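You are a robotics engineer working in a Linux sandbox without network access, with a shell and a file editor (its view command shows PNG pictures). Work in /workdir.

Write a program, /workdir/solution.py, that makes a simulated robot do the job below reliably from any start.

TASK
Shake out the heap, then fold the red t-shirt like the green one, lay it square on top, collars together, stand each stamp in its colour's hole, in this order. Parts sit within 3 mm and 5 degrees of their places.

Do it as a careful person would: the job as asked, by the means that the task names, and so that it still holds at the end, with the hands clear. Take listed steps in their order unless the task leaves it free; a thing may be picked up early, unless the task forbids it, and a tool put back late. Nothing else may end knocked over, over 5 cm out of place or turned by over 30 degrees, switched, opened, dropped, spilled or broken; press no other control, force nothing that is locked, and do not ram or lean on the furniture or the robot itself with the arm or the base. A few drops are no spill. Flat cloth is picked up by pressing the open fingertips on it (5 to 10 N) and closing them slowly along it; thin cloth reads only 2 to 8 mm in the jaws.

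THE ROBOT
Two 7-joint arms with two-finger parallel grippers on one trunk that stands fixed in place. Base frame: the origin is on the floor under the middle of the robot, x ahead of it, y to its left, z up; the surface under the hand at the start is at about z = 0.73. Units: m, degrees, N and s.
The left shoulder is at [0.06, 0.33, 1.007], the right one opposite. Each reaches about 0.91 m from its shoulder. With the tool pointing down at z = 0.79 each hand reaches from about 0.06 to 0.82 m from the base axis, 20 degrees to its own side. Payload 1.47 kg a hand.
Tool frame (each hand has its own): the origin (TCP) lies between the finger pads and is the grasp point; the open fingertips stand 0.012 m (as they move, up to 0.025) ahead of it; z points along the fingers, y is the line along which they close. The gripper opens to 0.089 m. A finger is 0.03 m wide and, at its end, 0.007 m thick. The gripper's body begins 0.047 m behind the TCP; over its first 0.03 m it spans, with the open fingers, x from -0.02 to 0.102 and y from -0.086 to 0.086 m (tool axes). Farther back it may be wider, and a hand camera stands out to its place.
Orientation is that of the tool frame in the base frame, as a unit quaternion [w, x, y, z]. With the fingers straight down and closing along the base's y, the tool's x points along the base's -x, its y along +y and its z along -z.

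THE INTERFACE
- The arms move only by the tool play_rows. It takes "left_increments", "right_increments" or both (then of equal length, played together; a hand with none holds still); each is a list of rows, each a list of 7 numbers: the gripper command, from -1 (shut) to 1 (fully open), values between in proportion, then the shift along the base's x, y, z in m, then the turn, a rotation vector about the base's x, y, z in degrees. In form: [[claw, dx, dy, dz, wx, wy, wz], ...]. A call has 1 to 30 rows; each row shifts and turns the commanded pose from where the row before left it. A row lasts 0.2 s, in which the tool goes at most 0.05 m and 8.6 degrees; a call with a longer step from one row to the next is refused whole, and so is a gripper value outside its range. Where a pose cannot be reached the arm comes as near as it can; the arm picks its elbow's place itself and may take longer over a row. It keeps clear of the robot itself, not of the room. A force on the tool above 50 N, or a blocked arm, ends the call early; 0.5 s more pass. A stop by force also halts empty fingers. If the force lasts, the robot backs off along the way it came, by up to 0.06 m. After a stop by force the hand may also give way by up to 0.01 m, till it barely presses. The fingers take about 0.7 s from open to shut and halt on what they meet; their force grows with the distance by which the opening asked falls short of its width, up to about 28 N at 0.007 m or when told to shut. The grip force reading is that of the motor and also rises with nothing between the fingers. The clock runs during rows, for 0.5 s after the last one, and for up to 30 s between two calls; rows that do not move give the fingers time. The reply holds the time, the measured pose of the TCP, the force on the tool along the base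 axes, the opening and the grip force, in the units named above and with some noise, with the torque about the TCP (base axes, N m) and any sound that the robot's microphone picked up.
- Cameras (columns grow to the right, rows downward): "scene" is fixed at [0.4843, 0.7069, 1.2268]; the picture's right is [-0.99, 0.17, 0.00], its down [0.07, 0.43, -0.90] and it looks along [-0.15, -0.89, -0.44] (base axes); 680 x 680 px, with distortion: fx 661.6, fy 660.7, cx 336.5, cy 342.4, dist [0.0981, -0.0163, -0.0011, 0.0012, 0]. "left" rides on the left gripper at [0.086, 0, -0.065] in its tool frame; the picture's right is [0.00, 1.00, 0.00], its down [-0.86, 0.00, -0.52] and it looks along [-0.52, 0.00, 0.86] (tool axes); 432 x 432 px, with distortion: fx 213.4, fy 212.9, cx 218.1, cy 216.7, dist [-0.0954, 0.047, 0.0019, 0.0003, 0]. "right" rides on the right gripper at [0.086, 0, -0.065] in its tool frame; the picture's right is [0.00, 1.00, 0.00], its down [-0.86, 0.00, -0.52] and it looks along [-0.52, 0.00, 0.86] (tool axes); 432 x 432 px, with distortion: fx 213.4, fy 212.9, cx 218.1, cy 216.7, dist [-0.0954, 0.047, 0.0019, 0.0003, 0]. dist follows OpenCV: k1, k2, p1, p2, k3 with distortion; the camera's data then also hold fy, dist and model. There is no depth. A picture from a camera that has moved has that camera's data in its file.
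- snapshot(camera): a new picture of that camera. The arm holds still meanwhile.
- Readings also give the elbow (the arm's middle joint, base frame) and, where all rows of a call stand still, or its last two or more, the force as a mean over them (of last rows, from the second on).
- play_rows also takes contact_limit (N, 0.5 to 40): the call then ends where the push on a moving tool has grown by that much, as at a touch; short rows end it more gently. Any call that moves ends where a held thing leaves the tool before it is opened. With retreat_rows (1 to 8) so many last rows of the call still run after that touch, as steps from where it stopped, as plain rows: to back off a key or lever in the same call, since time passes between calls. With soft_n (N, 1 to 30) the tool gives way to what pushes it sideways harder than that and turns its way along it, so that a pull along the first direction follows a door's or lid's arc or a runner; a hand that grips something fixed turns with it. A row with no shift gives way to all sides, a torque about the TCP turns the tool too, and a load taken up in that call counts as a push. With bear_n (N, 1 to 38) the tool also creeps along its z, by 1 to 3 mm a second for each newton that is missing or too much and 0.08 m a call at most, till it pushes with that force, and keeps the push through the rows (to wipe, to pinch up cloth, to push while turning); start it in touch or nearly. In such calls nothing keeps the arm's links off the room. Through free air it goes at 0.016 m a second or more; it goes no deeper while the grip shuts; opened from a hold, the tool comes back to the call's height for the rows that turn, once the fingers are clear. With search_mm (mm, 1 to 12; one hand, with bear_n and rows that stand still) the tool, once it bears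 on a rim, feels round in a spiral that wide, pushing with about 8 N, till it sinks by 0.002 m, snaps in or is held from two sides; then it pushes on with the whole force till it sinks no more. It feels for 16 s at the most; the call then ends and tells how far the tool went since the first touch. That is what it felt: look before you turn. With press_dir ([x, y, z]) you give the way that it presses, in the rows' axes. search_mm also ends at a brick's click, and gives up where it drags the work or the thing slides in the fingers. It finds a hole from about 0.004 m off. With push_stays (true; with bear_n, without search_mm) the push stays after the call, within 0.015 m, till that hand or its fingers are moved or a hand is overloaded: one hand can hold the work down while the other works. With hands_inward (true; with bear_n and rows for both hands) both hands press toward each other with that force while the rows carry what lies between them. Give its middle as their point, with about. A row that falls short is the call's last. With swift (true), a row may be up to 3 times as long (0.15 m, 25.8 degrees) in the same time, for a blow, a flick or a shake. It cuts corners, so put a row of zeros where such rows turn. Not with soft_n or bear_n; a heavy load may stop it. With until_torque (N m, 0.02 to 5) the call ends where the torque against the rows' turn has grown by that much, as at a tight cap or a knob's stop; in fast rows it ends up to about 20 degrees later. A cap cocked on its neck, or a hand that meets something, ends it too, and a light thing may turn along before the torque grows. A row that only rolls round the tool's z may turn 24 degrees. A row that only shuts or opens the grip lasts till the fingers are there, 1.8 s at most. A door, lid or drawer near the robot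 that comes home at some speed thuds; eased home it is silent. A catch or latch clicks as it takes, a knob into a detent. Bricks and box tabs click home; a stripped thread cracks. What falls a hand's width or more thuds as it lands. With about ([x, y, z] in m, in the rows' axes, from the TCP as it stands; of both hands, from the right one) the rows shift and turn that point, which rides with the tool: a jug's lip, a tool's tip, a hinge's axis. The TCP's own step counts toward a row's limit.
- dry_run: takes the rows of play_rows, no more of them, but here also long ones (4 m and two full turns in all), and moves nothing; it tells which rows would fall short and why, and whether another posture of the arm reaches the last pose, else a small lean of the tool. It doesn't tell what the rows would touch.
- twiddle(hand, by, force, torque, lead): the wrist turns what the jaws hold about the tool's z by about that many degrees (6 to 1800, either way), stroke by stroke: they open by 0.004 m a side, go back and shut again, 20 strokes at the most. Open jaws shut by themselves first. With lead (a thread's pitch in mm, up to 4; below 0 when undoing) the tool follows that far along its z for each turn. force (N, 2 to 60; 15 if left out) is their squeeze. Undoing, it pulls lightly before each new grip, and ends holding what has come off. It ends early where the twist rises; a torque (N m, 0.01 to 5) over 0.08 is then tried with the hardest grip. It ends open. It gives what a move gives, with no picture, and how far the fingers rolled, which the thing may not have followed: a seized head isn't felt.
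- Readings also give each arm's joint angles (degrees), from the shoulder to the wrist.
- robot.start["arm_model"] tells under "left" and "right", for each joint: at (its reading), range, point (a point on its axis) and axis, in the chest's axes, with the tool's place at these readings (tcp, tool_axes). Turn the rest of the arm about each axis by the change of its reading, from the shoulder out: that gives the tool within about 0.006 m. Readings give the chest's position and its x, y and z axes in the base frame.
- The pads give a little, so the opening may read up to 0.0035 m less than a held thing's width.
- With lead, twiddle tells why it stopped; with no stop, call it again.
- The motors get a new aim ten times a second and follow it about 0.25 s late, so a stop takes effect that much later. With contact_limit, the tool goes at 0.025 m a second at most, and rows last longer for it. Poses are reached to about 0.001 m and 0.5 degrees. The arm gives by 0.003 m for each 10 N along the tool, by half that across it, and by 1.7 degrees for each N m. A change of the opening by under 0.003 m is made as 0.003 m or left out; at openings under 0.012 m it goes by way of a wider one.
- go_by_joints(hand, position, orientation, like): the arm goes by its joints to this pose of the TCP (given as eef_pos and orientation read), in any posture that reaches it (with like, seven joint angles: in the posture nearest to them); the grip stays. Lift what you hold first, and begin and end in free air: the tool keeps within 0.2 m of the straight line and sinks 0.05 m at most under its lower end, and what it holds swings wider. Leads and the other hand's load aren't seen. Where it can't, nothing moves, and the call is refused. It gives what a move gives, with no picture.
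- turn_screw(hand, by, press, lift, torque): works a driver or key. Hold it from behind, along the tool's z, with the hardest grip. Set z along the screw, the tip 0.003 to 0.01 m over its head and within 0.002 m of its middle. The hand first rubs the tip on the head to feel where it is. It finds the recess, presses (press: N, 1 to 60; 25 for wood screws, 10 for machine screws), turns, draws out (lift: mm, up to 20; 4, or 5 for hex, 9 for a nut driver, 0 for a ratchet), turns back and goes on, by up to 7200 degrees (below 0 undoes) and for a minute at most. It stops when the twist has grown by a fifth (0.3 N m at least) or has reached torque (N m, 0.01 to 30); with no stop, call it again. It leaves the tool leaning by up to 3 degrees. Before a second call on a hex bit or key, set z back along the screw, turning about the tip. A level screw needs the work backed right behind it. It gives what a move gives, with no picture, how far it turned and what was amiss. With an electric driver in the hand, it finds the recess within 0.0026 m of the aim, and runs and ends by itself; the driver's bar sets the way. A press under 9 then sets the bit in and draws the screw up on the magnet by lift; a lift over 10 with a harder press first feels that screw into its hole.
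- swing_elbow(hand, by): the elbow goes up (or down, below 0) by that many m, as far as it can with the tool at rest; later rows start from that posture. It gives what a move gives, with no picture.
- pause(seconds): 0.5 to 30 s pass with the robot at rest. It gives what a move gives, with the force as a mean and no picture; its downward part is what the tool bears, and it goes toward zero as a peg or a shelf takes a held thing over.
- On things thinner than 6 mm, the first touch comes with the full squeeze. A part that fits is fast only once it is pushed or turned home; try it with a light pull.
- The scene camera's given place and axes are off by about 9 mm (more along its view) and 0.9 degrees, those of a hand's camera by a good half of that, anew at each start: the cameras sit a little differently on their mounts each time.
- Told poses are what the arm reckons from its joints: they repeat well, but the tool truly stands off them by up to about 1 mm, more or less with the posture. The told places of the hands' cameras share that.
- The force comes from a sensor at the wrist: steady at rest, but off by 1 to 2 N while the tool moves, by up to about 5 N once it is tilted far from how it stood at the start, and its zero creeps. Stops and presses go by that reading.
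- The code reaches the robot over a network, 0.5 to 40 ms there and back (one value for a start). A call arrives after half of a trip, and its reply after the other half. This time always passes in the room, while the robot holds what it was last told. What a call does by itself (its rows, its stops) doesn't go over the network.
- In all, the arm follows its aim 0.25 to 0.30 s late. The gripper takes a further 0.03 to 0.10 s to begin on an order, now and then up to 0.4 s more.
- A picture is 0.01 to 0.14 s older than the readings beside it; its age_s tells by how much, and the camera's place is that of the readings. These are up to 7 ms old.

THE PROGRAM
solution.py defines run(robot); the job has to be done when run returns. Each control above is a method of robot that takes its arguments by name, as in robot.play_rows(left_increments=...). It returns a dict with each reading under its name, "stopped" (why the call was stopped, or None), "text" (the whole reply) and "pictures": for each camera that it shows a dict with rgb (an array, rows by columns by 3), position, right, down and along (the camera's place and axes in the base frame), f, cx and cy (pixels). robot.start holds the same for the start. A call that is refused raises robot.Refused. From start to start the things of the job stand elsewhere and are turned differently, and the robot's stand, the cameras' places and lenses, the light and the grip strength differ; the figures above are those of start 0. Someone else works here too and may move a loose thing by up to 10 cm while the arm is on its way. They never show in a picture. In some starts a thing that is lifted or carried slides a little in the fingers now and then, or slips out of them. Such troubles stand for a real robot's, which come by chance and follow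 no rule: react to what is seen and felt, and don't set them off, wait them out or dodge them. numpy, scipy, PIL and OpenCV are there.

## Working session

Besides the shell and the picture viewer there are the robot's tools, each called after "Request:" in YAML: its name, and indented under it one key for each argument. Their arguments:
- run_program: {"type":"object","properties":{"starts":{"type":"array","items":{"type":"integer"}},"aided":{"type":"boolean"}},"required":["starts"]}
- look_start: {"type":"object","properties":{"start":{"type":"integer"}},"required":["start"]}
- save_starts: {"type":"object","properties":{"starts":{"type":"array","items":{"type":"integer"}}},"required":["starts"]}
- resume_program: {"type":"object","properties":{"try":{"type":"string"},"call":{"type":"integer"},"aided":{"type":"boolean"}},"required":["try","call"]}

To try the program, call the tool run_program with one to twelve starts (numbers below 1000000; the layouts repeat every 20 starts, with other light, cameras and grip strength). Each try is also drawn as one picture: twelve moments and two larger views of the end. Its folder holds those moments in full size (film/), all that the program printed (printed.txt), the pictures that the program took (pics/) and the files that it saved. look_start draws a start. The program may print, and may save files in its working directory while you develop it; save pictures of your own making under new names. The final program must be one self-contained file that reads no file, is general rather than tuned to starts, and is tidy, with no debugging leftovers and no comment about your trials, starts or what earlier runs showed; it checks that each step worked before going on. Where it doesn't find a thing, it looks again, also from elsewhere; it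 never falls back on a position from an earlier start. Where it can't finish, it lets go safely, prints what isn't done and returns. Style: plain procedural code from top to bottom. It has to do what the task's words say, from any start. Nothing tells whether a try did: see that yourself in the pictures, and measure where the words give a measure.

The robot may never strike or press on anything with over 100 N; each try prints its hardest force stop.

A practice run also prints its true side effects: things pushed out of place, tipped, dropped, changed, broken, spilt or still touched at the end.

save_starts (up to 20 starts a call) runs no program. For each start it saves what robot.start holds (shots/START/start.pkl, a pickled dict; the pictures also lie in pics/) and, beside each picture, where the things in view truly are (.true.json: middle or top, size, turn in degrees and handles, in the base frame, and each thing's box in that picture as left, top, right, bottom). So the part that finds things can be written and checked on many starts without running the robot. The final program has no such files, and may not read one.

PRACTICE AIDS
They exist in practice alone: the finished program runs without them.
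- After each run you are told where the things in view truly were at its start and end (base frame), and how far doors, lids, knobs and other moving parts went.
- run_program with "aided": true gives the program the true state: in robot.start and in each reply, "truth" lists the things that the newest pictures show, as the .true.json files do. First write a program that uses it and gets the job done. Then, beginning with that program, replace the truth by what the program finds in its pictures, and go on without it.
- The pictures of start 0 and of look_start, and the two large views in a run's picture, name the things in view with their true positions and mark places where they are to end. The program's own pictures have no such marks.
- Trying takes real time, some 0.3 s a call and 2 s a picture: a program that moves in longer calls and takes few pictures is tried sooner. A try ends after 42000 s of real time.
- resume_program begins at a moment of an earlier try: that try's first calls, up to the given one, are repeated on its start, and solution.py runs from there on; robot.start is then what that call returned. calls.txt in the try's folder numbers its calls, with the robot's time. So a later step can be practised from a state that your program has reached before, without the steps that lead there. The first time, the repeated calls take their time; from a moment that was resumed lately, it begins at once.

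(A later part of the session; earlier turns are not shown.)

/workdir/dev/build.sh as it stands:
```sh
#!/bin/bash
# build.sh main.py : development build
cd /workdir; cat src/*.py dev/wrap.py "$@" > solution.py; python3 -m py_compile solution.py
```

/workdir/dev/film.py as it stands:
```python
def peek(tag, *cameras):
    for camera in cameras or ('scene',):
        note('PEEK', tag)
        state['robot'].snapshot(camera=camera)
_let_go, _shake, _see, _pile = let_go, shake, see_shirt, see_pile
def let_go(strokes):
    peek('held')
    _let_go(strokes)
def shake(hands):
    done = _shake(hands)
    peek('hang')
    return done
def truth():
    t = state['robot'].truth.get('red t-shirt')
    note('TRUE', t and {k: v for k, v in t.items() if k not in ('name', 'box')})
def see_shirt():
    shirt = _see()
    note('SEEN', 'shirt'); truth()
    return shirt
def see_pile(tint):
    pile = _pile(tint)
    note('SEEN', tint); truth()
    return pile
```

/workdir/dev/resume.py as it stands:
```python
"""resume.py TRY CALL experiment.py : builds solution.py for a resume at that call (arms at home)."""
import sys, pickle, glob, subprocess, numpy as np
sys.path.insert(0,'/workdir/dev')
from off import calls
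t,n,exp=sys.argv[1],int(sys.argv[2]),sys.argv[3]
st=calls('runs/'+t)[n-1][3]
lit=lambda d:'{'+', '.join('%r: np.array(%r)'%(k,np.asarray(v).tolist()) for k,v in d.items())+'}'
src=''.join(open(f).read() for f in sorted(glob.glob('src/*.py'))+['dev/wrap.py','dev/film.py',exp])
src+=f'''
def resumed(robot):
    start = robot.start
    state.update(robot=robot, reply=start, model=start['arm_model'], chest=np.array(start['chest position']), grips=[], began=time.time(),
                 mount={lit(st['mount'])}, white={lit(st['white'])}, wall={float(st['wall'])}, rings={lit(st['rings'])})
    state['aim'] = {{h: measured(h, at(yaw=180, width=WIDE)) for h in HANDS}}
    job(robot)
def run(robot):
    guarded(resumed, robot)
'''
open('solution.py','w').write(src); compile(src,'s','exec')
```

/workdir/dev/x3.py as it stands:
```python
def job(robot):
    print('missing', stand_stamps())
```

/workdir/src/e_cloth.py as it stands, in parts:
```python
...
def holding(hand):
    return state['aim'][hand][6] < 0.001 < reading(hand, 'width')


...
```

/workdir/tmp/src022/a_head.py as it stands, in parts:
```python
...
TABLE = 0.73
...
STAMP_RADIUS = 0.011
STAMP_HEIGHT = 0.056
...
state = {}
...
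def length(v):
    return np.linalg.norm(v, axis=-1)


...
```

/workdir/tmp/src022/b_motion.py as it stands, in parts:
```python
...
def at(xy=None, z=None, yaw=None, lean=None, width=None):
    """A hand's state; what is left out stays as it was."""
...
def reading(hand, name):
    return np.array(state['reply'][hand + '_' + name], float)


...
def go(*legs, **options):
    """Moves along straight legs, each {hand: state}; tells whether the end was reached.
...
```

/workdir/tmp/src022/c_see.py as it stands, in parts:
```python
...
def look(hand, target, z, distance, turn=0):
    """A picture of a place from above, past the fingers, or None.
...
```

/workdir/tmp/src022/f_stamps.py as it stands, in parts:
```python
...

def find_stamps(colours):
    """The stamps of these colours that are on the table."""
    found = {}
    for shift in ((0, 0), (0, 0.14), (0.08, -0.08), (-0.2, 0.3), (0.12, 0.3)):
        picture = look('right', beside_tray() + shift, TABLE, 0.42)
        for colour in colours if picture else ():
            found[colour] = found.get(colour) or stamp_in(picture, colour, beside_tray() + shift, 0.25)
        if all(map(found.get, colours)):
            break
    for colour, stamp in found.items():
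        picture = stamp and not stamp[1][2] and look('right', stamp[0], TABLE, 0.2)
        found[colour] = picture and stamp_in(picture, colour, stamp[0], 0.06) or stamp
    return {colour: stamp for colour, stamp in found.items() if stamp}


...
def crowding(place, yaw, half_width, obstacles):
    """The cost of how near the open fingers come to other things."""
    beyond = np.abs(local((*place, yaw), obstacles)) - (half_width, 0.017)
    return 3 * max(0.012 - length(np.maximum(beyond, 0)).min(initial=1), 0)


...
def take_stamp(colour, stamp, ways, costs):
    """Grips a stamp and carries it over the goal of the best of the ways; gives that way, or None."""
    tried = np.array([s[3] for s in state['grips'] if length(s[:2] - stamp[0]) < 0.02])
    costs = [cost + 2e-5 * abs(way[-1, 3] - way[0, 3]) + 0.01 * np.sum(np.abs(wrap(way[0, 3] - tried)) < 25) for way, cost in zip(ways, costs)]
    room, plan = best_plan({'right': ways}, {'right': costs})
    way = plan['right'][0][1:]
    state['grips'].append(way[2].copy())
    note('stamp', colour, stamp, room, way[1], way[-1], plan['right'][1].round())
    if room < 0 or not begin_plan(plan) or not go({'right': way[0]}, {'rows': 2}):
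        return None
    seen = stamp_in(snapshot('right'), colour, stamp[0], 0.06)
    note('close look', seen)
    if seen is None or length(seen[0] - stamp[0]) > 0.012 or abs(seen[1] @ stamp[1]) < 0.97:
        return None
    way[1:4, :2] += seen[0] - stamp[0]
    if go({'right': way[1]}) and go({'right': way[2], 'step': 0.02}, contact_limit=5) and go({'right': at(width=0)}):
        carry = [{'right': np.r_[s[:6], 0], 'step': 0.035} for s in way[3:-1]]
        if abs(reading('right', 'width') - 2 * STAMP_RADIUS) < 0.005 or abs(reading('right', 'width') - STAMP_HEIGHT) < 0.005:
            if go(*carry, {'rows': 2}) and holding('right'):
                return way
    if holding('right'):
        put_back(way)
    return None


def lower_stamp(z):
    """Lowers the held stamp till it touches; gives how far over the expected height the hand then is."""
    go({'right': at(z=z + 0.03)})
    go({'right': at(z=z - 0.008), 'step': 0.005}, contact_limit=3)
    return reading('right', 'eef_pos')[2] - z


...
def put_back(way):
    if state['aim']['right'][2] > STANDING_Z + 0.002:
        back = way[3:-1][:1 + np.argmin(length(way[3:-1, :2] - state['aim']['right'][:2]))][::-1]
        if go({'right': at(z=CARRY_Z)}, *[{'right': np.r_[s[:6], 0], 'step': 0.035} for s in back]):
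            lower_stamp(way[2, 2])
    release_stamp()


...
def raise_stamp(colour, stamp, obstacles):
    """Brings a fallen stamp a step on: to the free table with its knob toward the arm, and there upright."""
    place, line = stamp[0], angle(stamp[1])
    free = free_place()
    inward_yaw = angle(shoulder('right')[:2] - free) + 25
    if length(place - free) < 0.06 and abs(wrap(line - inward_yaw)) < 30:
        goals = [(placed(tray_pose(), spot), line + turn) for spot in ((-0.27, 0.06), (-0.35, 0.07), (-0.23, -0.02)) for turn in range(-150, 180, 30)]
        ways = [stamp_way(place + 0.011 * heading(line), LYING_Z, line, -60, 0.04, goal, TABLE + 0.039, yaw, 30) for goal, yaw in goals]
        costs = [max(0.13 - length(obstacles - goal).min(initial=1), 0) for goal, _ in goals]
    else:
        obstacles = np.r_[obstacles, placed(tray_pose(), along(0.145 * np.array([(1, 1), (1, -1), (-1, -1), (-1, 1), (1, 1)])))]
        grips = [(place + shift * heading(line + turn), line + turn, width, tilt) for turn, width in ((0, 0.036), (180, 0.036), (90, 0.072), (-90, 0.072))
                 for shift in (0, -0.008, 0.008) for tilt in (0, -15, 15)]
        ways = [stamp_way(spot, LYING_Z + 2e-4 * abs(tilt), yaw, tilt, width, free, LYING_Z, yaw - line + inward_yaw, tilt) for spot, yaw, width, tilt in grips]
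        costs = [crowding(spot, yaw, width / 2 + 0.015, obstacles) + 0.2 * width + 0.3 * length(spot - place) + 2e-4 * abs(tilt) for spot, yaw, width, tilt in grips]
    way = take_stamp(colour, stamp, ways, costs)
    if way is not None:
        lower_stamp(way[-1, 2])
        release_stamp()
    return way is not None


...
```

```bash
cd /workdir; cp -r src tmp/src_before_lean; python3 - <<'E'
p='src/f_stamps.py'; s=open(p).read()
old=s[s.index("    if seen is None or length(seen[0] - stamp[0]) > 0.012 or abs"):s.index("def lower_stamp")]
new='''    if seen is not None and length(seen[0] - stamp[0]) < 0.012 and abs(seen[1] @ stamp[1]) > 0.97:
        way[1:4, :2] += seen[0] - stamp[0]
    elif seen is None or length(seen[0] - stamp[0]) > 0.02 or not len(tried):
        return None
    if not go({'right': way[1]}):
        return None
    if not go({'right': way[2], 'step': 0.02}, contact_limit=5):
        if stamp[1][2]:
            return None
        # A fallen stamp may lean on something, and is then taken higher up.
        way[[2, -1], 2] += state['aim']['right'][2] + 0.002 - way[2, 2]
        go({'right': way[2]})
    if go({'right': at(width=0)}) and np.abs(reading('right', 'width') - (2 * STAMP_RADIUS, STAMP_HEIGHT)).min() < 0.006:
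        if go(*[{'right': np.r_[s[:6], 0], 'step': 0.035} for s in way[3:-1]], {'rows': 2}) and holding('right'):
            return way
    if holding('right'):
        put_back(way)
    return None


'''
s=s.replace(old,new)
s=s.replace('''        costs = [crowding(spot, yaw, width / 2 + 0.015, obstacles) + 0.2 * width + 0.3 * length(spot - place) + 2e-4 * abs(tilt) for spot, yaw, width, tilt in grips]''',
'''        costs = [crowding(spot, yaw, width / 2 + 0.015, obstacles) * (width / 0.036) ** 2 + 0.2 * width + 0.3 * length(spot - place) + 2e-4 * abs(tilt)
                 for spot, yaw, width, tilt in grips]''')
s=s.replace('''        picture = stamp and not stamp[1][2] and look('right', stamp[0], TABLE, 0.2)''',
'''        picture = stamp and (not stamp[1][2] or len(yaws_tried(stamp))) and look('right', stamp[0], TABLE, 0.2)''')
s=s.replace('''def find_stamps(colours):''','''def yaws_tried(stamp):
    """The yaws with which the hand has already gone for a stamp at this place."""
    return np.array([s[3] for s in state['grips'] if length(s[:2] - stamp[0]) < 0.02])


def find_stamps(colours):''')
s=s.replace('''    tried = np.array([s[3] for s in state['grips'] if length(s[:2] - stamp[0]) < 0.02])
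    costs''','''    tried = yaws_tried(stamp)
    costs''')
open(p,'w').write(s)
E
diff tmp/src_before_lean/f_stamps.py src/f_stamps.py; python3 dev/resume.py 022_start110 306 dev/x3.py && echo ok
```

```text
47a48,52
> def yaws_tried(stamp):
>     """The yaws with which the hand has already gone for a stamp at this place."""
>     return np.array([s[3] for s in state['grips'] if length(s[:2] - stamp[0]) < 0.02])
> 
> 
58c63
<         picture = stamp and not stamp[1][2] and look('right', stamp[0], TABLE, 0.2)
---
>         picture = stamp and (not stamp[1][2] or len(yaws_tried(stamp))) and look('right', stamp[0], TABLE, 0.2)
104c109
<     tried = np.array([s[3] for s in state['grips'] if length(s[:2] - stamp[0]) < 0.02])
---
>     tried = yaws_tried(stamp)
114c119,123
<     if seen is None or length(seen[0] - stamp[0]) > 0.012 or abs(seen[1] @ stamp[1]) < 0.97:
---
>     if seen is not None and length(seen[0] - stamp[0]) < 0.012 and abs(seen[1] @ stamp[1]) > 0.97:
>         way[1:4, :2] += seen[0] - stamp[0]
>     elif seen is None or length(seen[0] - stamp[0]) > 0.02 or not len(tried):
>         return None
>     if not go({'right': way[1]}):
116,121c125,133
<     way[1:4, :2] += seen[0] - stamp[0]
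<     if go({'right': way[1]}) and go({'right': way[2], 'step': 0.02}, contact_limit=5) and go({'right': at(width=0)}):
<         carry = [{'right': np.r_[s[:6], 0], 'step': 0.035} for s in way[3:-1]]
<         if abs(reading('right', 'width') - 2 * STAMP_RADIUS) < 0.005 or abs(reading('right', 'width') - STAMP_HEIGHT) < 0.005:
<             if go(*carry, {'rows': 2}) and holding('right'):
<                 return way
---
>     if not go({'right': way[2], 'step': 0.02}, contact_limit=5):
>         if stamp[1][2]:
>             return None
>         # A fallen stamp may lean on something, and is then taken higher up.
>         way[[2, -1], 2] += state['aim']['right'][2] + 0.002 - way[2, 2]
>         go({'right': way[2]})
>     if go({'right': at(width=0)}) and np.abs(reading('right', 'width') - (2 * STAMP_RADIUS, STAMP_HEIGHT)).min() < 0.006:
>         if go(*[{'right': np.r_[s[:6], 0], 'step': 0.035} for s in way[3:-1]], {'rows': 2}) and holding('right'):
>             return way
164c176,177
<         costs = [crowding(spot, yaw, width / 2 + 0.015, obstacles) + 0.2 * width + 0.3 * length(spot - place) + 2e-4 * abs(tilt) for spot, yaw, width, tilt in grips]
---
>         costs = [crowding(spot, yaw, width / 2 + 0.015, obstacles) * (width / 0.036) ** 2 + 0.2 * width + 0.3 * length(spot - place) + 2e-4 * abs(tilt)
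>                  for spot, yaw, width, tilt in grips]
ok
```

Request:
resume_program:
  try: "022_start110"
  call: 306

```text
start 110: the program ran to its end; ended at 927 s after 280 calls; force stops 0; side effects: none; picture: runs/024_start110/film.png
truly, at the start (base frame, m): red t-shirt middle [0.414, 0.167, 0.758], its own corners (two of the hem, then the upper outer ends) [[0.358, 0.202, 0.732], [0.361, 0.111, 0.732], [0.382, 0.076, 0.731], [0.395, 0.258, 0.731]], the middle of its top edge [0.503, 0.118, 0.732], 20% lying open; red peg stamp middle [0.613, -0.223, 0.758], turned -87.0 degrees; orange peg stamp middle [0.685, -0.152, 0.758], turned -106.0 degrees; yellow peg stamp middle [0.673, -0.377, 0.758], turned -90.0 degrees; green peg stamp middle [0.63, -0.156, 0.758], turned -74.0 degrees; blue peg stamp middle [0.55, -0.313, 0.758], turned -58.0 degrees; purple peg stamp middle [0.571, -0.189, 0.758], turned -102.0 degrees; folded green t-shirt middle [0.367, -0.268, 0.744], turned -91.0 degrees; gift tray middle [0.367, -0.245, 0.742], turned -90.0 degrees
truly, at the end (base frame, m): red t-shirt middle [0.354, -0.262, 0.769], its own corners (two of the hem, then the upper outer ends) [[0.449, -0.238, 0.766], [0.442, -0.3, 0.764], [0.407, -0.255, 0.791], [0.366, -0.294, 0.763]], the middle of its top edge [0.463, -0.252, 0.759], 26% lying open; red peg stamp middle [0.481, -0.124, 0.762], turned -87.0 degrees; orange peg stamp middle [0.435, -0.124, 0.762], turned -56.0 degrees; yellow peg stamp middle [0.389, -0.124, 0.762], turned -135.0 degrees; green peg stamp middle [0.343, -0.125, 0.762], turned -123.0 degrees; blue peg stamp middle [0.297, -0.124, 0.762], turned 106.0 degrees; purple peg stamp middle [0.252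, -0.125, 0.762], turned -86.0 degrees; folded green t-shirt middle [0.367, -0.265, 0.744], turned -91.0 degrees; gift tray middle [0.366, -0.242, 0.742], turned -90.0 degrees
missing []
```

```bash
cd /workdir; grep -v "^#" runs/024_start110/log.txt | grep -E "stamp |close look|>|depth" | cut -c1-260 | tail -30
```

```text
   > stopped in row 8 (right hand): the force on the tool changed by as much as was asked; the commanded pose now lies on the row's line, as far along as the tool got
  * depth 0.0002
  * stamp orange (array([ 0.6834, -0.1506]), array([0., 0., 1.])) 0.039 [  0.6834  -0.1506   0.837  120.      -6.      10.3923   0.044 ] [  0.4359  -0.1255   0.786  179.9751 -12.       0.0052   0.044 ] [ 42.  54. -53.  67.  41.  77.  54.]
  * close look (array([ 0.6843, -0.1517]), array([0., 0., 1.]))
   > stopped in row 8 (right hand): the force on the tool changed by as much as was asked; the commanded pose now lies on the row's line, as far along as the tool got
  * depth -0.0002
  * stamp red (array([ 0.612 , -0.2213]), array([0., 0., 1.])) 0.039 [  0.612   -0.2213   0.837  180.      -0.       0.       0.044 ] [  0.4811  -0.1248   0.786  179.9751  -0.       0.       0.044 ] [ 45.  38. -47.  89.  29.  66.  -7.]
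  * close look (array([ 0.6124, -0.2213]), array([0., 0., 1.]))
   > stopped in row 8 (right hand): the force on the tool changed by as much as was asked; the commanded pose now lies on the row's line, as far along as the tool got
  * depth 0.0003
  * stamp blue (array([ 0.5233, -0.3255]), array([ 0.9305,  0.3663, -0.    ])) 0.039 [  0.5233  -0.3255   0.837  201.4868 -13.9575  -5.4943   0.036 ] [ 0.5056  0.0283  0.757  63.817   6.6186 13.4608  0.036 ] [ 51.  17. -52. 116.  17.  54. -31.]
  * close look (array([ 0.5268, -0.3239]), array([0., 0., 1.]))
  * stamp blue (array([ 0.5298, -0.3229]), array([-0.9377, -0.3474,  0.    ])) 0.039 [   0.5298   -0.3229    0.837  -159.6711   -0.       -0.        0.036 ] [   0.5048    0.0296    0.757  -116.035    -0.       -0.        0.036 ] [ 63.  28. -68. 114.  31.  59. 
  * close look (array([ 0.5272, -0.3238]), array([0., 0., 1.]))
   > stopped in row 5 (right hand): the force on the tool changed by as much as was asked; the commanded pose now lies on the row's line, as far along as the tool got
   > stopped in row 8 (right hand): the force on the tool changed by as much as was asked; the commanded pose now lies on the row's line, as far along as the tool got
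  * stamp blue (array([0.5058, 0.036 ]), array([-0.4254, -0.905 , -0.    ])) 0.0103 [   0.5011    0.026     0.837  -115.1783   25.5262   54.2993    0.04  ] [   0.345    -0.0108    0.769  -205.1783  -27.1497   12.7631    0.04  ] [  34.   11.   -1.  130.  120.  
  * close look (array([0.5058, 0.0353]), array([-0.4319, -0.9019, -0.    ]))
   > heard: thud
   > stopped in row 9 (right hand): the held thing left the tool; the commanded pose is now the measured one
  * stamp blue (array([0.4108, 0.0403]), array([-0.9602, -0.2794,  0.    ])) 0.039 [   0.4108    0.0403    0.837  -163.7754   -0.       -0.        0.036 ] [   0.5049    0.0294    0.757  -116.0489   -0.       -0.        0.036 ] [ 44.  19.   0. 106.   0.  55.  2
  * close look (array([0.407 , 0.0394]), array([-0.962 , -0.2731,  0.    ]))
   > stopped in row 8 (right hand): the force on the tool changed by as much as was asked; the commanded pose now lies on the row's line, as far along as the tool got
  * stamp blue (array([0.505 , 0.0351]), array([-0.4418, -0.8971, -0.    ])) 0.0103 [   0.5002    0.0252    0.837  -116.2177   26.5069   53.8273    0.04  ] [   0.345    -0.0108    0.769  -206.2177  -26.9137   13.2535    0.04  ] [  34.   11.   -1.  131.  122.  
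  * close look (array([0.505 , 0.0342]), array([-0.4447, -0.8957, -0.    ]))
   > stopped in row 8 (right hand): the force on the tool changed by as much as was asked; the commanded pose now lies on the row's line, as far along as the tool got
  * stamp blue (array([ 0.3309, -0.0032]), array([0., 0., 1.])) 0.039 [  0.3309  -0.0032   0.837  105.      -0.       0.       0.044 ] [  0.2962  -0.1235   0.786  180.1076  -0.      -0.       0.044 ] [-38. -38.  78. 135.  43.  62.  88.]
  * close look (array([ 0.331, -0.003]), array([0., 0., 1.]))
   > stopped in row 8 (right hand): the force on the tool changed by as much as was asked; the commanded pose now lies on the row's line, as far along as the tool got
  * depth -0.0003
```

View /workdir/runs/024_start110/film.png

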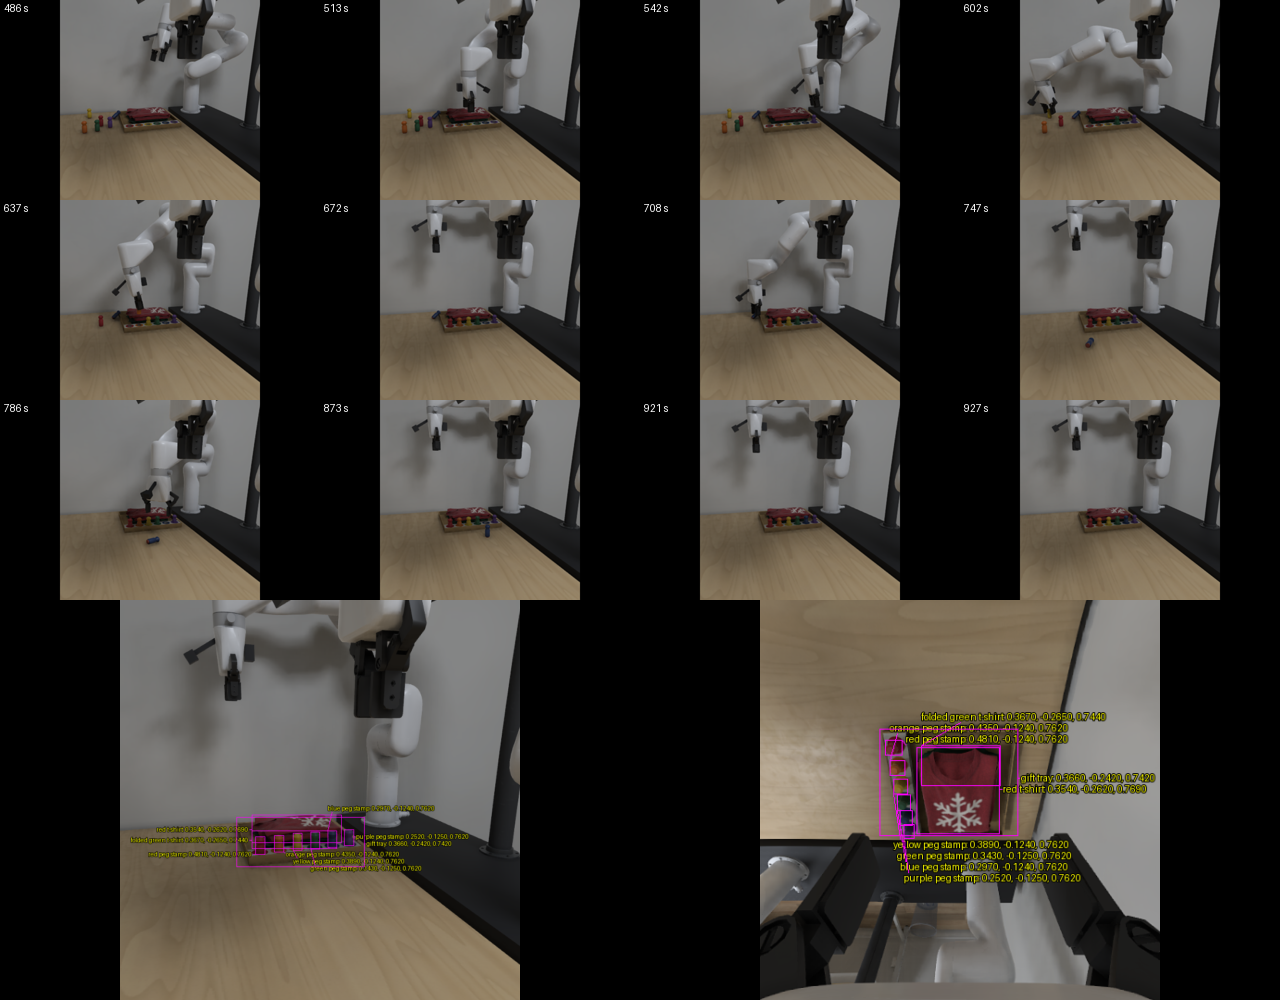

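```bash
cd /workdir; cat dev/m_full.py; bash dev/build.sh dev/film.py dev/m_full.py && timeout 500 python3 dev/cfake.py 0 1 0.4 0.3 340 2>&1 | tail -15; bash dev/build.sh dev/film.py dev/m_full.py; wc -l solution.py
```

```text
_run = run
def run(robot):
    guarded(_run, robot)
option 0.0271 0.1138
STEP fold True
FOLDED 1 [   0.5962    0.4105 -117.8968] 0.0014008853 [-0.0037 -0.0017 -0.0007  0.002   0.004   0.0069  0.0097]
option 0.04 0.1257
STEP fold True
FOLDED 2 (array([   0.494 ,    0.2199, -118.7731]), array([0.1674, 0.4376])) [-0.0079 -0.0061 -0.0036 -0.0009  0.0052  0.0086  0.0113] 0
option 0.0246 0.0803
option -0.0505 -1.0088
STEP half True
FOLDED 3 (array([  0.4912,   0.1912, -88.0711]), array([0.1797, 0.2304])) 1548
PILE [ 0.3665 -0.268  -0.063 ] [0.1802 0.2202]
option 0.0006 0.0284
STEP pile True
LAID [1.47 1.37 2.42 1.42 1.89 1.38 0.74 0.4 ] [ 0.0074 -0.0206 -0.0206 -0.0086] [0.166  0.2196] [ 0.0027 -0.0303]
cloth s 43 robot s 284 real 22 worst [ 0.0183 -0.0012  0.0104] 0.0032254813316403607
1504 solution.py
```

```bash
cd /workdir; grep -n "_run\b" solution.py; tail -30 solution.py | head -8
```

```text
1502:_run = run
1504:    guarded(_run, robot)
        job(robot)
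    except Exception:
        note('CRASH', traceback.format_exc()); print('CRASH', traceback.format_exc()[-300:])
    note('ended', time.time())
def peek(tag, *cameras):
    for camera in cameras or ('scene',):
        note('PEEK', tag)
        state['robot'].snapshot(camera=camera)
```

Request:
run_program:
  starts: [140,141,142,143,144,145,146,147,148,149,150,153]

```text
start 140: the program ran to its end; ended at 946 s after 560 calls; force stops 0; side effects: none; picture: runs/025_start140/film.png
truly, at the start (base frame, m): red t-shirt middle [0.429, 0.168, 0.758], its own corners (two of the hem, then the upper outer ends) [[0.465, 0.223, 0.732], [0.373, 0.221, 0.732], [0.338, 0.201, 0.731], [0.52, 0.186, 0.731]], the middle of its top edge [0.379, 0.08, 0.732], 20% lying open; red peg stamp middle [0.68, -0.219, 0.758], turned -70.0 degrees; orange peg stamp middle [0.627, -0.098, 0.758], turned -68.0 degrees; yellow peg stamp middle [0.665, -0.285, 0.758], turned -101.0 degrees; green peg stamp middle [0.601, -0.188, 0.758], turned -107.0 degrees; blue peg stamp middle [0.586, -0.362, 0.758], turned -116.0 degrees; purple peg stamp middle [0.552, -0.26, 0.758], turned -94.0 degrees; folded green t-shirt middle [0.367, -0.268, 0.744], turned -91.0 degrees; gift tray middle [0.367, -0.245, 0.742], turned -90.0 degrees
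truly, at the end (base frame, m): red t-shirt middle [0.365, -0.267, 0.768], its own corners (two of the hem, then the upper outer ends) [[0.451, -0.225, 0.772], [0.448, -0.3, 0.762], [0.432, -0.322, 0.775], [0.397, -0.278, 0.765]], the middle of its top edge [0.47, -0.259, 0.756], 27% lying open; red peg stamp middle [0.484, -0.129, 0.762], turned -40.0 degrees; orange peg stamp middle [0.438, -0.129, 0.762], turned -68.0 degrees; yellow peg stamp middle [0.392, -0.128, 0.762], turned -40.0 degrees; green peg stamp middle [0.346, -0.128, 0.762], turned -137.0 degrees; blue peg stamp middle [0.301, -0.128, 0.762], turned 110.0 degrees; purple peg stamp middle [0.255, -0.128, 0.762], turned -64.0 degrees; folded green t-shirt middle [0.369, -0.269, 0.744], turned -92.0 degrees; gift tray middle [0.369, -0.245, 0.742], turned -90.0 degrees
Done: the red t-shirt lies folded on the green one and the stamps stand in their holes.

start 141: the program ran to its end; ended at 1767 s after 1127 calls; force stops 0; side effects: none; picture: runs/025_start141/film.png
truly, at the start (base frame, m): red t-shirt middle [0.419, 0.15, 0.758], its own corners (two of the hem, then the upper outer ends) [[0.406, 0.085, 0.732], [0.491, 0.122, 0.732], [0.515, 0.154, 0.731], [0.341, 0.099, 0.731]], the middle of its top edge [0.431, 0.251, 0.732], 20% lying open; red peg stamp middle [0.674, -0.138, 0.758], turned -116.0 degrees; orange peg stamp middle [0.596, -0.18, 0.758], turned -115.0 degrees; yellow peg stamp middle [0.611, -0.41, 0.758], turned -53.0 degrees; green peg stamp middle [0.647, -0.181, 0.758], turned -102.0 degrees; blue peg stamp middle [0.67, -0.327, 0.758], turned -118.0 degrees; purple peg stamp middle [0.574, -0.279, 0.758], turned -124.0 degrees; folded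 green t-shirt middle [0.367, -0.268, 0.744], turned -91.0 degrees; gift tray middle [0.367, -0.245, 0.742], turned -90.0 degrees
truly, at the end (base frame, m): red t-shirt middle [0.364, -0.263, 0.767], its own corners (two of the hem, then the upper outer ends) [[0.464, -0.223, 0.763], [0.459, -0.27, 0.766], [0.42, -0.273, 0.776], [0.418, -0.302, 0.764]], the middle of its top edge [0.472, -0.274, 0.762], 27% lying open; red peg stamp middle [0.48, -0.125, 0.762], turned 21.0 degrees; orange peg stamp middle [0.435, -0.125, 0.762], turned -69.0 degrees; yellow peg stamp middle [0.389, -0.125, 0.762], turned 134.0 degrees; green peg stamp middle [0.342, -0.125, 0.762], turned -147.0 degrees; blue peg stamp middle [0.297, -0.125, 0.762], turned 113.0 degrees; purple peg stamp middle [0.251, -0.125, 0.762], turned -108.0 degrees; folded green t-shirt middle [0.367, -0.266, 0.744], turned -91.0 degrees; gift tray middle [0.366, -0.243, 0.742], turned -90.0 degrees
Done: the red t-shirt lies folded on the green one and the stamps stand in their holes.

start 142: the program ran to its end; ended at 869 s after 523 calls; force stops 0; side effects: none; picture: runs/025_start142/film.png
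truly, at the start (base frame, m): red t-shirt middle [0.431, 0.154, 0.758], its own corners (two of the hem, then the upper outer ends) [[0.489, 0.124, 0.732], [0.478, 0.215, 0.732], [0.454, 0.248, 0.731], [0.458, 0.065, 0.731]], the middle of its top edge [0.337, 0.194, 0.732], 20% lying open; red peg stamp middle [0.644, -0.242, 0.758], turned -57.0 degrees; orange peg stamp middle [0.686, -0.157, 0.758], turned -102.0 degrees; yellow peg stamp middle [0.659, -0.292, 0.758], turned -124.0 degrees; green peg stamp middle [0.598, -0.227, 0.758], turned -54.0 degrees; blue peg stamp middle [0.578, -0.345, 0.758], turned -60.0 degrees; purple peg stamp middle [0.608, -0.128, 0.758], turned -67.0 degrees; folded green t-shirt middle [0.367, -0.268, 0.744], turned -91.0 degrees; gift tray middle [0.367, -0.245, 0.742], turned -90.0 degrees
truly, at the end (base frame, m): red t-shirt middle [0.353, -0.264, 0.767], its own corners (two of the hem, then the upper outer ends) [[0.461, -0.227, 0.763], [0.465, -0.311, 0.765], [0.391, -0.247, 0.779], [0.389, -0.307, 0.763]], the middle of its top edge [0.45, -0.263, 0.764], 28% lying open; red peg stamp middle [0.482, -0.127, 0.762], turned -57.0 degrees; orange peg stamp middle [0.436, -0.126, 0.762], turned -42.0 degrees; yellow peg stamp middle [0.39, -0.127, 0.762], turned -64.0 degrees; green peg stamp middle [0.344, -0.126, 0.762], turned -69.0 degrees; blue peg stamp middle [0.297, -0.127, 0.762], turned -58.0 degrees; purple peg stamp middle [0.252, -0.126, 0.762], turned -53.0 degrees; folded green t-shirt middle [0.367, -0.267, 0.744], turned -91.0 degrees; gift tray middle [0.367, -0.244, 0.742], turned -90.0 degrees
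Done: the red t-shirt lies folded on the green one and the stamps stand in their holes.

start 143: the program ran to its end; ended at 2404 s after 1444 calls; force stops 0; side effects: none; picture: runs/025_start143/film.png
truly, at the start (base frame, m): red t-shirt middle [0.426, 0.15, 0.758], its own corners (two of the hem, then the upper outer ends) [[0.455, 0.091, 0.732], [0.5, 0.171, 0.732], [0.5, 0.211, 0.731], [0.394, 0.062, 0.731]], the middle of its top edge [0.375, 0.238, 0.732], 20% lying open; red peg stamp middle [0.61, -0.211, 0.758], turned -121.0 degrees; orange peg stamp middle [0.632, -0.151, 0.758], turned -101.0 degrees; yellow peg stamp middle [0.666, -0.366, 0.758], turned -96.0 degrees; green peg stamp middle [0.634, -0.105, 0.758], turned -56.0 degrees; blue peg stamp middle [0.66, -0.218, 0.758], turned -57.0 degrees; purple peg stamp middle [0.549, -0.267, 0.758], turned -120.0 degrees; folded green t-shirt middle [0.367, -0.268, 0.744], turned -91.0 degrees; gift tray middle [0.367, -0.245, 0.742], turned -90.0 degrees
truly, at the end (base frame, m): red t-shirt middle [0.355, -0.263, 0.768], its own corners (two of the hem, then the upper outer ends) [[0.462, -0.214, 0.76], [0.449, -0.325, 0.762], [0.408, -0.264, 0.782], [0.38, -0.291, 0.759]], the middle of its top edge [0.462, -0.276, 0.762], 28% lying open; red peg stamp middle [0.481, -0.124, 0.762], turned -122.0 degrees; orange peg stamp middle [0.435, -0.124, 0.762], turned -100.0 degrees; yellow peg stamp middle [0.388, -0.125, 0.762], turned 159.0 degrees; green peg stamp middle [0.344, -0.125, 0.762], turned 19.0 degrees; blue peg stamp middle [0.296, -0.126, 0.762], turned -86.0 degrees; purple peg stamp middle [0.251, -0.125, 0.762], turned -89.0 degrees; folded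 green t-shirt middle [0.367, -0.266, 0.744], turned -91.0 degrees; gift tray middle [0.366, -0.243, 0.742], turned -90.0 degrees
Done: the red t-shirt lies folded on the green one and the stamps stand in their holes.

start 144: the program ran to its end; ended at 1026 s after 627 calls; force stops 0; side effects: none; picture: runs/025_start144/film.png
truly, at the start (base frame, m): red t-shirt middle [0.432, 0.163, 0.758], its own corners (two of the hem, then the upper outer ends) [[0.492, 0.19, 0.732], [0.414, 0.238, 0.732], [0.373, 0.239, 0.731], [0.519, 0.129, 0.731]], the middle of its top edge [0.343, 0.115, 0.732], 20% lying open; red peg stamp middle [0.636, -0.302, 0.758], turned -107.0 degrees; orange peg stamp middle [0.608, -0.185, 0.758], turned -75.0 degrees; yellow peg stamp middle [0.623, -0.356, 0.758], turned -76.0 degrees; green peg stamp middle [0.58, -0.127, 0.758], turned -65.0 degrees; blue peg stamp middle [0.579, -0.309, 0.758], turned -62.0 degrees; purple peg stamp middle [0.684, -0.11, 0.758], turned -106.0 degrees; folded green t-shirt middle [0.367, -0.268, 0.744], turned -91.0 degrees; gift tray middle [0.367, -0.245, 0.742], turned -90.0 degrees
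truly, at the end (base frame, m): red t-shirt middle [0.362, -0.261, 0.768], its own corners (two of the hem, then the upper outer ends) [[0.467, -0.235, 0.765], [0.471, -0.289, 0.758], [0.406, -0.217, 0.777], [0.358, -0.28, 0.762]], the middle of its top edge [0.464, -0.258, 0.763], 26% lying open; red peg stamp middle [0.483, -0.128, 0.762], turned -106.0 degrees; orange peg stamp middle [0.437, -0.127, 0.762], turned 98.0 degrees; yellow peg stamp middle [0.391, -0.127, 0.762], turned -166.0 degrees; green peg stamp middle [0.345, -0.127, 0.762], turned -95.0 degrees; blue peg stamp middle [0.299, -0.127, 0.762], turned -59.0 degrees; purple peg stamp middle [0.253, -0.127, 0.762], turned -51.0 degrees; folded green t-shirt middle [0.368, -0.268, 0.744], turned -91.0 degrees; gift tray middle [0.367, -0.244, 0.742], turned -90.0 degrees
Done: the red t-shirt lies folded on the green one and the stamps stand in their holes.

start 145: the program ran to its end; ended at 725 s after 444 calls; force stops 0; side effects: none; picture: runs/025_start145/film.png
truly, at the start (base frame, m): red t-shirt middle [0.438, 0.165, 0.757], its own corners (two of the hem, then the upper outer ends) [[0.446, 0.172, 0.731], [0.389, 0.158, 0.731], [0.35, 0.149, 0.732], [0.527, 0.186, 0.731]], the middle of its top edge [0.338, 0.204, 0.733], 24% lying open; red peg stamp middle [0.622, -0.308, 0.758], turned -60.0 degrees; orange peg stamp middle [0.607, -0.135, 0.758], turned -109.0 degrees; yellow peg stamp middle [0.672, -0.285, 0.758], turned -65.0 degrees; green peg stamp middle [0.663, -0.197, 0.758], turned -120.0 degrees; blue peg stamp middle [0.659, -0.378, 0.758], turned -113.0 degrees; purple peg stamp middle [0.618, -0.256, 0.758], turned -79.0 degrees; folded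 green t-shirt middle [0.367, -0.268, 0.744], turned -91.0 degrees; gift tray middle [0.367, -0.245, 0.742], turned -90.0 degrees
truly, at the end (base frame, m): red t-shirt middle [0.356, -0.263, 0.769], its own corners (two of the hem, then the upper outer ends) [[0.442, -0.226, 0.778], [0.448, -0.284, 0.763], [0.415, -0.311, 0.779], [0.374, -0.266, 0.765]], the middle of its top edge [0.46, -0.25, 0.762], 26% lying open; red peg stamp middle [0.478, -0.125, 0.762], turned -60.0 degrees; orange peg stamp middle [0.432, -0.125, 0.762], turned -109.0 degrees; yellow peg stamp middle [0.386, -0.125, 0.762], turned -110.0 degrees; green peg stamp middle [0.34, -0.126, 0.762], turned -167.0 degrees; blue peg stamp middle [0.294, -0.126, 0.762], turned -143.0 degrees; purple peg stamp middle [0.248, -0.126, 0.762], turned -33.0 degrees; folded green t-shirt middle [0.365, -0.266, 0.744], turned -91.0 degrees; gift tray middle [0.365, -0.243, 0.742], turned -90.0 degrees
Done: the red t-shirt lies folded on the green one and the stamps stand in their holes.

start 146: the program ran to its end; ended at 1021 s after 636 calls; force stops 0; side effects: none; picture: runs/025_start146/film.png
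truly, at the start (base frame, m): red t-shirt middle [0.413, 0.166, 0.758], its own corners (two of the hem, then the upper outer ends) [[0.356, 0.199, 0.732], [0.364, 0.107, 0.732], [0.387, 0.074, 0.731], [0.39, 0.256, 0.731]], the middle of its top edge [0.505, 0.122, 0.732], 20% lying open; red peg stamp middle [0.667, -0.193, 0.758], turned -106.0 degrees; orange peg stamp middle [0.581, -0.105, 0.758], turned -109.0 degrees; yellow peg stamp middle [0.623, -0.354, 0.758], turned -78.0 degrees; green peg stamp middle [0.642, -0.127, 0.758], turned -74.0 degrees; blue peg stamp middle [0.581, -0.297, 0.758], turned -112.0 degrees; purple peg stamp middle [0.543, -0.234, 0.758], turned -88.0 degrees; folded green t-shirt middle [0.367, -0.268, 0.744], turned -91.0 degrees; gift tray middle [0.367, -0.245, 0.742], turned -90.0 degrees
truly, at the end (base frame, m): red t-shirt middle [0.362, -0.271, 0.767], its own corners (two of the hem, then the upper outer ends) [[0.458, -0.237, 0.763], [0.447, -0.275, 0.762], [0.387, -0.253, 0.777], [0.406, -0.325, 0.764]], the middle of its top edge [0.475, -0.274, 0.757], 26% lying open; red peg stamp middle [0.484, -0.13, 0.762], turned -106.0 degrees; orange peg stamp middle [0.439, -0.129, 0.762], turned -109.0 degrees; yellow peg stamp middle [0.393, -0.129, 0.762], turned -108.0 degrees; green peg stamp middle [0.346, -0.128, 0.762], turned -120.0 degrees; blue peg stamp middle [0.301, -0.128, 0.762], turned -112.0 degrees; purple peg stamp middle [0.255, -0.128, 0.762], turned -58.0 degrees; folded green t-shirt middle [0.369, -0.269, 0.744], turned -92.0 degrees; gift tray middle [0.369, -0.245, 0.742], turned -90.0 degrees
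Done: the red t-shirt lies folded on the green one and the stamps stand in their holes.

start 147: the program ran to its end; ended at 839 s after 506 calls; force stops 0; side effects: none; picture: runs/025_start147/film.png
truly, at the start (base frame, m): red t-shirt middle [0.431, 0.166, 0.758], its own corners (two of the hem, then the upper outer ends) [[0.484, 0.204, 0.732], [0.398, 0.235, 0.732], [0.358, 0.228, 0.731], [0.523, 0.15, 0.731]], the middle of its top edge [0.353, 0.1, 0.732], 21% lying open; red peg stamp middle [0.677, -0.247, 0.758], turned -53.0 degrees; orange peg stamp middle [0.597, -0.192, 0.758], turned -81.0 degrees; yellow peg stamp middle [0.675, -0.404, 0.758], turned -92.0 degrees; green peg stamp middle [0.639, -0.139, 0.758], turned -73.0 degrees; blue peg stamp middle [0.599, -0.241, 0.758], turned -107.0 degrees; purple peg stamp middle [0.552, -0.252, 0.758], turned -68.0 degrees; folded green t-shirt middle [0.367, -0.268, 0.744], turned -91.0 degrees; gift tray middle [0.367, -0.245, 0.742], turned -90.0 degrees
truly, at the end (base frame, m): red t-shirt middle [0.365, -0.272, 0.768], its own corners (two of the hem, then the upper outer ends) [[0.454, -0.241, 0.766], [0.445, -0.29, 0.761], [0.443, -0.332, 0.779], [0.389, -0.288, 0.763]], the middle of its top edge [0.466, -0.263, 0.759], 27% lying open; red peg stamp middle [0.483, -0.129, 0.762], turned -38.0 degrees; orange peg stamp middle [0.437, -0.129, 0.762], turned -80.0 degrees; yellow peg stamp middle [0.392, -0.129, 0.762], turned 164.0 degrees; green peg stamp middle [0.346, -0.129, 0.762], turned -118.0 degrees; blue peg stamp middle [0.299, -0.129, 0.762], turned -2.0 degrees; purple peg stamp middle [0.254, -0.129, 0.762], turned -113.0 degrees; folded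 green t-shirt middle [0.368, -0.269, 0.744], turned -91.0 degrees; gift tray middle [0.368, -0.245, 0.742], turned -90.0 degrees
Done: the red t-shirt lies folded on the green one and the stamps stand in their holes.

start 148: the program ran to its end; ended at 2469 s after 1512 calls; force stops 0; side effects: none; picture: runs/025_start148/film.png
truly, at the start (base frame, m): red t-shirt middle [0.416, 0.151, 0.758], its own corners (two of the hem, then the upper outer ends) [[0.384, 0.094, 0.732], [0.475, 0.103, 0.732], [0.509, 0.126, 0.731], [0.326, 0.127, 0.731]], the middle of its top edge [0.459, 0.244, 0.732], 20% lying open; red peg stamp middle [0.597, -0.263, 0.758], turned -87.0 degrees; orange peg stamp middle [0.609, -0.105, 0.758], turned -119.0 degrees; yellow peg stamp middle [0.623, -0.386, 0.758], turned -82.0 degrees; green peg stamp middle [0.667, -0.226, 0.758], turned -109.0 degrees; blue peg stamp middle [0.558, -0.274, 0.758], turned -92.0 degrees; purple peg stamp middle [0.567, -0.17, 0.758], turned -63.0 degrees; folded green t-shirt middle [0.367, -0.268, 0.744], turned -91.0 degrees; gift tray middle [0.367, -0.245, 0.742], turned -90.0 degrees
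truly, at the end (base frame, m): red t-shirt middle [0.364, -0.268, 0.768], its own corners (two of the hem, then the upper outer ends) [[0.467, -0.226, 0.764], [0.466, -0.288, 0.76], [0.418, -0.258, 0.784], [0.377, -0.286, 0.766]], the middle of its top edge [0.47, -0.264, 0.765], 27% lying open; red peg stamp middle [0.484, -0.132, 0.762], turned -87.0 degrees; orange peg stamp middle [0.438, -0.132, 0.762], turned -121.0 degrees; yellow peg stamp middle [0.393, -0.131, 0.762], turned -171.0 degrees; green peg stamp middle [0.347, -0.131, 0.762], turned -154.0 degrees; blue peg stamp middle [0.301, -0.131, 0.762], turned -92.0 degrees; purple peg stamp middle [0.254, -0.131, 0.762], turned -54.0 degrees; folded green t-shirt middle [0.369, -0.271, 0.744], turned -92.0 degrees; gift tray middle [0.369, -0.248, 0.742], turned -90.0 degrees
Done: the red t-shirt lies folded on the green one and the stamps stand in their holes.

start 149: the program ran to its end; ended at 1932 s after 1189 calls; force stops 0; side effects: none; picture: runs/025_start149/film.png
truly, at the start (base frame, m): red t-shirt middle [0.429, 0.168, 0.758], its own corners (two of the hem, then the upper outer ends) [[0.464, 0.223, 0.732], [0.373, 0.221, 0.732], [0.338, 0.2, 0.731], [0.52, 0.187, 0.731]], the middle of its top edge [0.38, 0.079, 0.732], 20% lying open; red peg stamp middle [0.649, -0.256, 0.758], turned -62.0 degrees; orange peg stamp middle [0.613, -0.182, 0.758], turned -95.0 degrees; yellow peg stamp middle [0.549, -0.263, 0.758], turned -68.0 degrees; green peg stamp middle [0.602, -0.138, 0.758], turned -70.0 degrees; blue peg stamp middle [0.659, -0.38, 0.758], turned -50.0 degrees; purple peg stamp middle [0.561, -0.19, 0.758], turned -109.0 degrees; folded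 green t-shirt middle [0.367, -0.268, 0.744], turned -91.0 degrees; gift tray middle [0.367, -0.245, 0.742], turned -90.0 degrees
truly, at the end (base frame, m): red t-shirt middle [0.354, -0.266, 0.767], its own corners (two of the hem, then the upper outer ends) [[0.45, -0.227, 0.767], [0.448, -0.3, 0.765], [0.421, -0.268, 0.769], [0.325, -0.283, 0.764]], the middle of its top edge [0.467, -0.249, 0.764], 28% lying open; red peg stamp middle [0.481, -0.126, 0.762], turned -62.0 degrees; orange peg stamp middle [0.435, -0.126, 0.762], turned -95.0 degrees; yellow peg stamp middle [0.39, -0.126, 0.762], turned -127.0 degrees; green peg stamp middle [0.343, -0.127, 0.762], turned 7.0 degrees; blue peg stamp middle [0.297, -0.127, 0.762], turned -79.0 degrees; purple peg stamp middle [0.252, -0.126, 0.762], turned -95.0 degrees; folded green t-shirt middle [0.367, -0.266, 0.744], turned -91.0 degrees; gift tray middle [0.367, -0.243, 0.742], turned -90.0 degrees
Done: the red t-shirt lies folded on the green one and the stamps stand in their holes.

start 150: the program ran to its end; ended at 1275 s after 755 calls; force stops 0; side effects: none; picture: runs/025_start150/film.png
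truly, at the start (base frame, m): red t-shirt middle [0.414, 0.167, 0.758], its own corners (two of the hem, then the upper outer ends) [[0.358, 0.202, 0.732], [0.361, 0.11, 0.732], [0.382, 0.076, 0.731], [0.395, 0.258, 0.731]], the middle of its top edge [0.503, 0.118, 0.732], 20% lying open; red peg stamp middle [0.613, -0.223, 0.758], turned -87.0 degrees; orange peg stamp middle [0.685, -0.152, 0.758], turned -106.0 degrees; yellow peg stamp middle [0.673, -0.377, 0.758], turned -90.0 degrees; green peg stamp middle [0.63, -0.156, 0.758], turned -74.0 degrees; blue peg stamp middle [0.55, -0.313, 0.758], turned -58.0 degrees; purple peg stamp middle [0.571, -0.189, 0.758], turned -102.0 degrees; folded green t-shirt middle [0.367, -0.268, 0.744], turned -91.0 degrees; gift tray middle [0.367, -0.245, 0.742], turned -90.0 degrees
truly, at the end (base frame, m): red t-shirt middle [0.356, -0.264, 0.769], its own corners (two of the hem, then the upper outer ends) [[0.46, -0.232, 0.764], [0.467, -0.298, 0.768], [0.411, -0.28, 0.779], [0.338, -0.293, 0.763]], the middle of its top edge [0.447, -0.256, 0.765], 26% lying open; red peg stamp middle [0.48, -0.126, 0.762], turned -87.0 degrees; orange peg stamp middle [0.434, -0.126, 0.762], turned -46.0 degrees; yellow peg stamp middle [0.388, -0.127, 0.762], turned -135.0 degrees; green peg stamp middle [0.342, -0.128, 0.762], turned -119.0 degrees; blue peg stamp middle [0.296, -0.127, 0.762], turned -57.0 degrees; purple peg stamp middle [0.25, -0.128, 0.762], turned -86.0 degrees; folded green t-shirt middle [0.366, -0.268, 0.744], turned -91.0 degrees; gift tray middle [0.366, -0.244, 0.742], turned -90.0 degrees
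Done: the red t-shirt lies folded on the green one and the stamps stand in their holes.

start 153: the program ran to its end; ended at 2615 s after 1579 calls; force stops 0; side effects: none; picture: runs/025_start153/film.png
truly, at the start (base frame, m): red t-shirt middle [0.438, -0.047, 0.757], its own corners (two of the hem, then the upper outer ends) [[0.448, -0.047, 0.731], [0.396, -0.02, 0.731], [0.361, -0.001, 0.732], [0.519, -0.09, 0.731]], the middle of its top edge [0.388, 0.048, 0.733], 25% lying open; red peg stamp middle [0.674, -0.532, 0.758], turned -102.0 degrees; orange peg stamp middle [0.596, -0.331, 0.758], turned -73.0 degrees; yellow peg stamp middle [0.571, -0.586, 0.758], turned -121.0 degrees; green peg stamp middle [0.662, -0.432, 0.758], turned -88.0 degrees; blue peg stamp middle [0.549, -0.486, 0.758], turned -53.0 degrees; purple peg stamp middle [0.597, -0.478, 0.758], turned -76.0 degrees; folded green t-shirt middle [0.368, -0.468, 0.744], turned -91.0 degrees; gift tray middle [0.367, -0.445, 0.742], turned -90.0 degrees
truly, at the end (base frame, m): red t-shirt middle [0.361, -0.471, 0.768], its own corners (two of the hem, then the upper outer ends) [[0.471, -0.459, 0.767], [0.468, -0.504, 0.768], [0.413, -0.517, 0.772], [0.384, -0.514, 0.762]], the middle of its top edge [0.457, -0.455, 0.769], 26% lying open; red peg stamp middle [0.479, -0.327, 0.762], turned -147.0 degrees; orange peg stamp middle [0.433, -0.327, 0.762], turned -73.0 degrees; yellow peg stamp middle [0.387, -0.327, 0.762], turned 179.0 degrees; green peg stamp middle [0.341, -0.327, 0.762], turned -88.0 degrees; blue peg stamp middle [0.296, -0.328, 0.762], turned -53.0 degrees; purple peg stamp middle [0.25, -0.328, 0.762], turned -61.0 degrees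; gift tray middle [0.366, -0.444, 0.742], turned -90.0 degrees
Done: the red t-shirt lies folded on the green one and the stamps stand in their holes.
```

```bash
cd /workdir; cp solution.py tmp/solution_025.py; cat dev/steps.sh; bash dev/steps.sh 025 | cut -c1-400; cat tmp/c27.py 2>/dev/null || ls tmp | head -80
```

```text
#!/bin/bash
for d in runs/$1_start*; do echo "== ${d##*start}: $(grep -h '\* STEP\|\* ROUND\|\* LAID\|\* began\|\* ended\|CRASH\|REFUSED' $d/log.txt | awk '$2=="began"{t=$3;next} $2=="ended"{printf "[%d s]", $3-t;next} $2=="ROUND"{printf "| ";next} $2=="LAID"{printf "LAID ";next} $2!="STEP"{printf "%s ",$2;next} {printf "%s%s ", $3, ($4=="True"?"":($4=="None"?"(n)":"(X)"))}')"; done
== 140: | rope rope diagonal corner side(n) hem side shoulders side hem shoulders side side fold fold half pile LAID [2973 s]
== 141: | rope rope diagonal shoulders side fold fold half pile LAID | tray rope(X) rope(X) rope(X) rope rope diagonal shoulders hem side fold fold half(X) half pile LAID [3839 s]
== 142: | rope rope diagonal shoulders rope rope diagonal corner side(n) hem side fold fold half(X) half pile LAID [2654 s]
== 143: | rope rope diagonal shoulders side hem(n) shoulders rope rope diagonal corner side(n) hem side hem side shoulders hem side side hem shoulders | side side fold fold half pile LAID | tray rope rope diagonal corner side(n) hem(X) rope rope diagonal corner side(n) hem side side hem(n) shoulders side fold fold | rope rope diagonal shoulders hem side fold fold half pile LAID [7798 s]
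== 144: | rope rope diagonal shoulders side hem(n) shoulders tail side(n) hem shoulders side fold fold half pile LAID [2812 s]
== 145: | rope rope diagonal shoulders side side fold fold half pile LAID [2028 s]
== 146: | rope rope diagonal shoulders side fold fold half pile LAID | tray rope rope diagonal shoulders side fold fold half pile LAID [3110 s]
== 147: | rope rope diagonal corner rope rope diagonal shoulders side side fold fold half pile LAID [2585 s]
== 148: | rope rope diagonal corner rope rope diagonal corner shoulders rope rope diagonal corner rope rope diagonal corner rope rope diagonal | rope rope diagonal corner rope rope diagonal shoulders hem side side hem shoulders hem side side hem(n) shoulders side hem shoulders | side side fold fold half pile LAID | tray rope rope diagonal hem side fold fold half pile LAID [7963 s]
== 149: | rope rope diagonal shoulders side fold fold half pile LAID | tray rope rope diagonal hem side fold fold half pile LAID | tray rope rope diagonal shoulders side fold fold half pile LAID | tray rope rope diagonal hem side hem(n) shoulders hem side fold fold half pile LAID [5860 s]
== 150: | rope rope diagonal corner shoulders hem side side hem(n) shoulders side fold fold half pile LAID | tray rope rope diagonal shoulders side fold fold half pile LAID [3983 s]
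== 153: | rope rope diagonal corner side(n) hem side side hem shoulders hem side side hem(n) shoulders hem side hem(n) shoulders side hem(n) shoulders side hem(n) rope | rope rope diagonal corner side(n) hem side hem(n) shoulders side hem(n) shoulders side hem(n) rope rope diagonal shoulders hem side side hem rope rope | rope rope diagonal shoulders side fold fold half pile LAID | tray rope rope d
"""All piles of runs: c27.py size cols RUN..."""
import sys; sys.path.insert(0,'/workdir/dev')
from crep import *
ims=[]
for run in sys.argv[3:]:
  for d in sorted(glob.glob(f'runs/{run}_start*')):
    if not os.path.exists(d+'/calls.pkl'): continue
    ev=events(d); reds=[n for n,lab in ev if lab.startswith('seen red')]
    if not reds: continue
    S=shots(d); way=re.search(r"way\W+([FC])",open(d+'/log.txt').read())
    for m in reds:
        c=np.mean(list(S[m]['rings'].values()),0)-(0,0.14)
        im,pix=topview(S[m],f"{run}/{d.split('start')[1]} {way[1] if way else ''}",c,0.16,0.766,0.0007,marks=False)
        ims.append(np.uint8(255*(im/255.)**0.75))
cols=int(sys.argv[2]); sheet([ims[i:i+cols] for i in range(0,len(ims),cols)],'tmp/a.png',int(sys.argv[1]))
```

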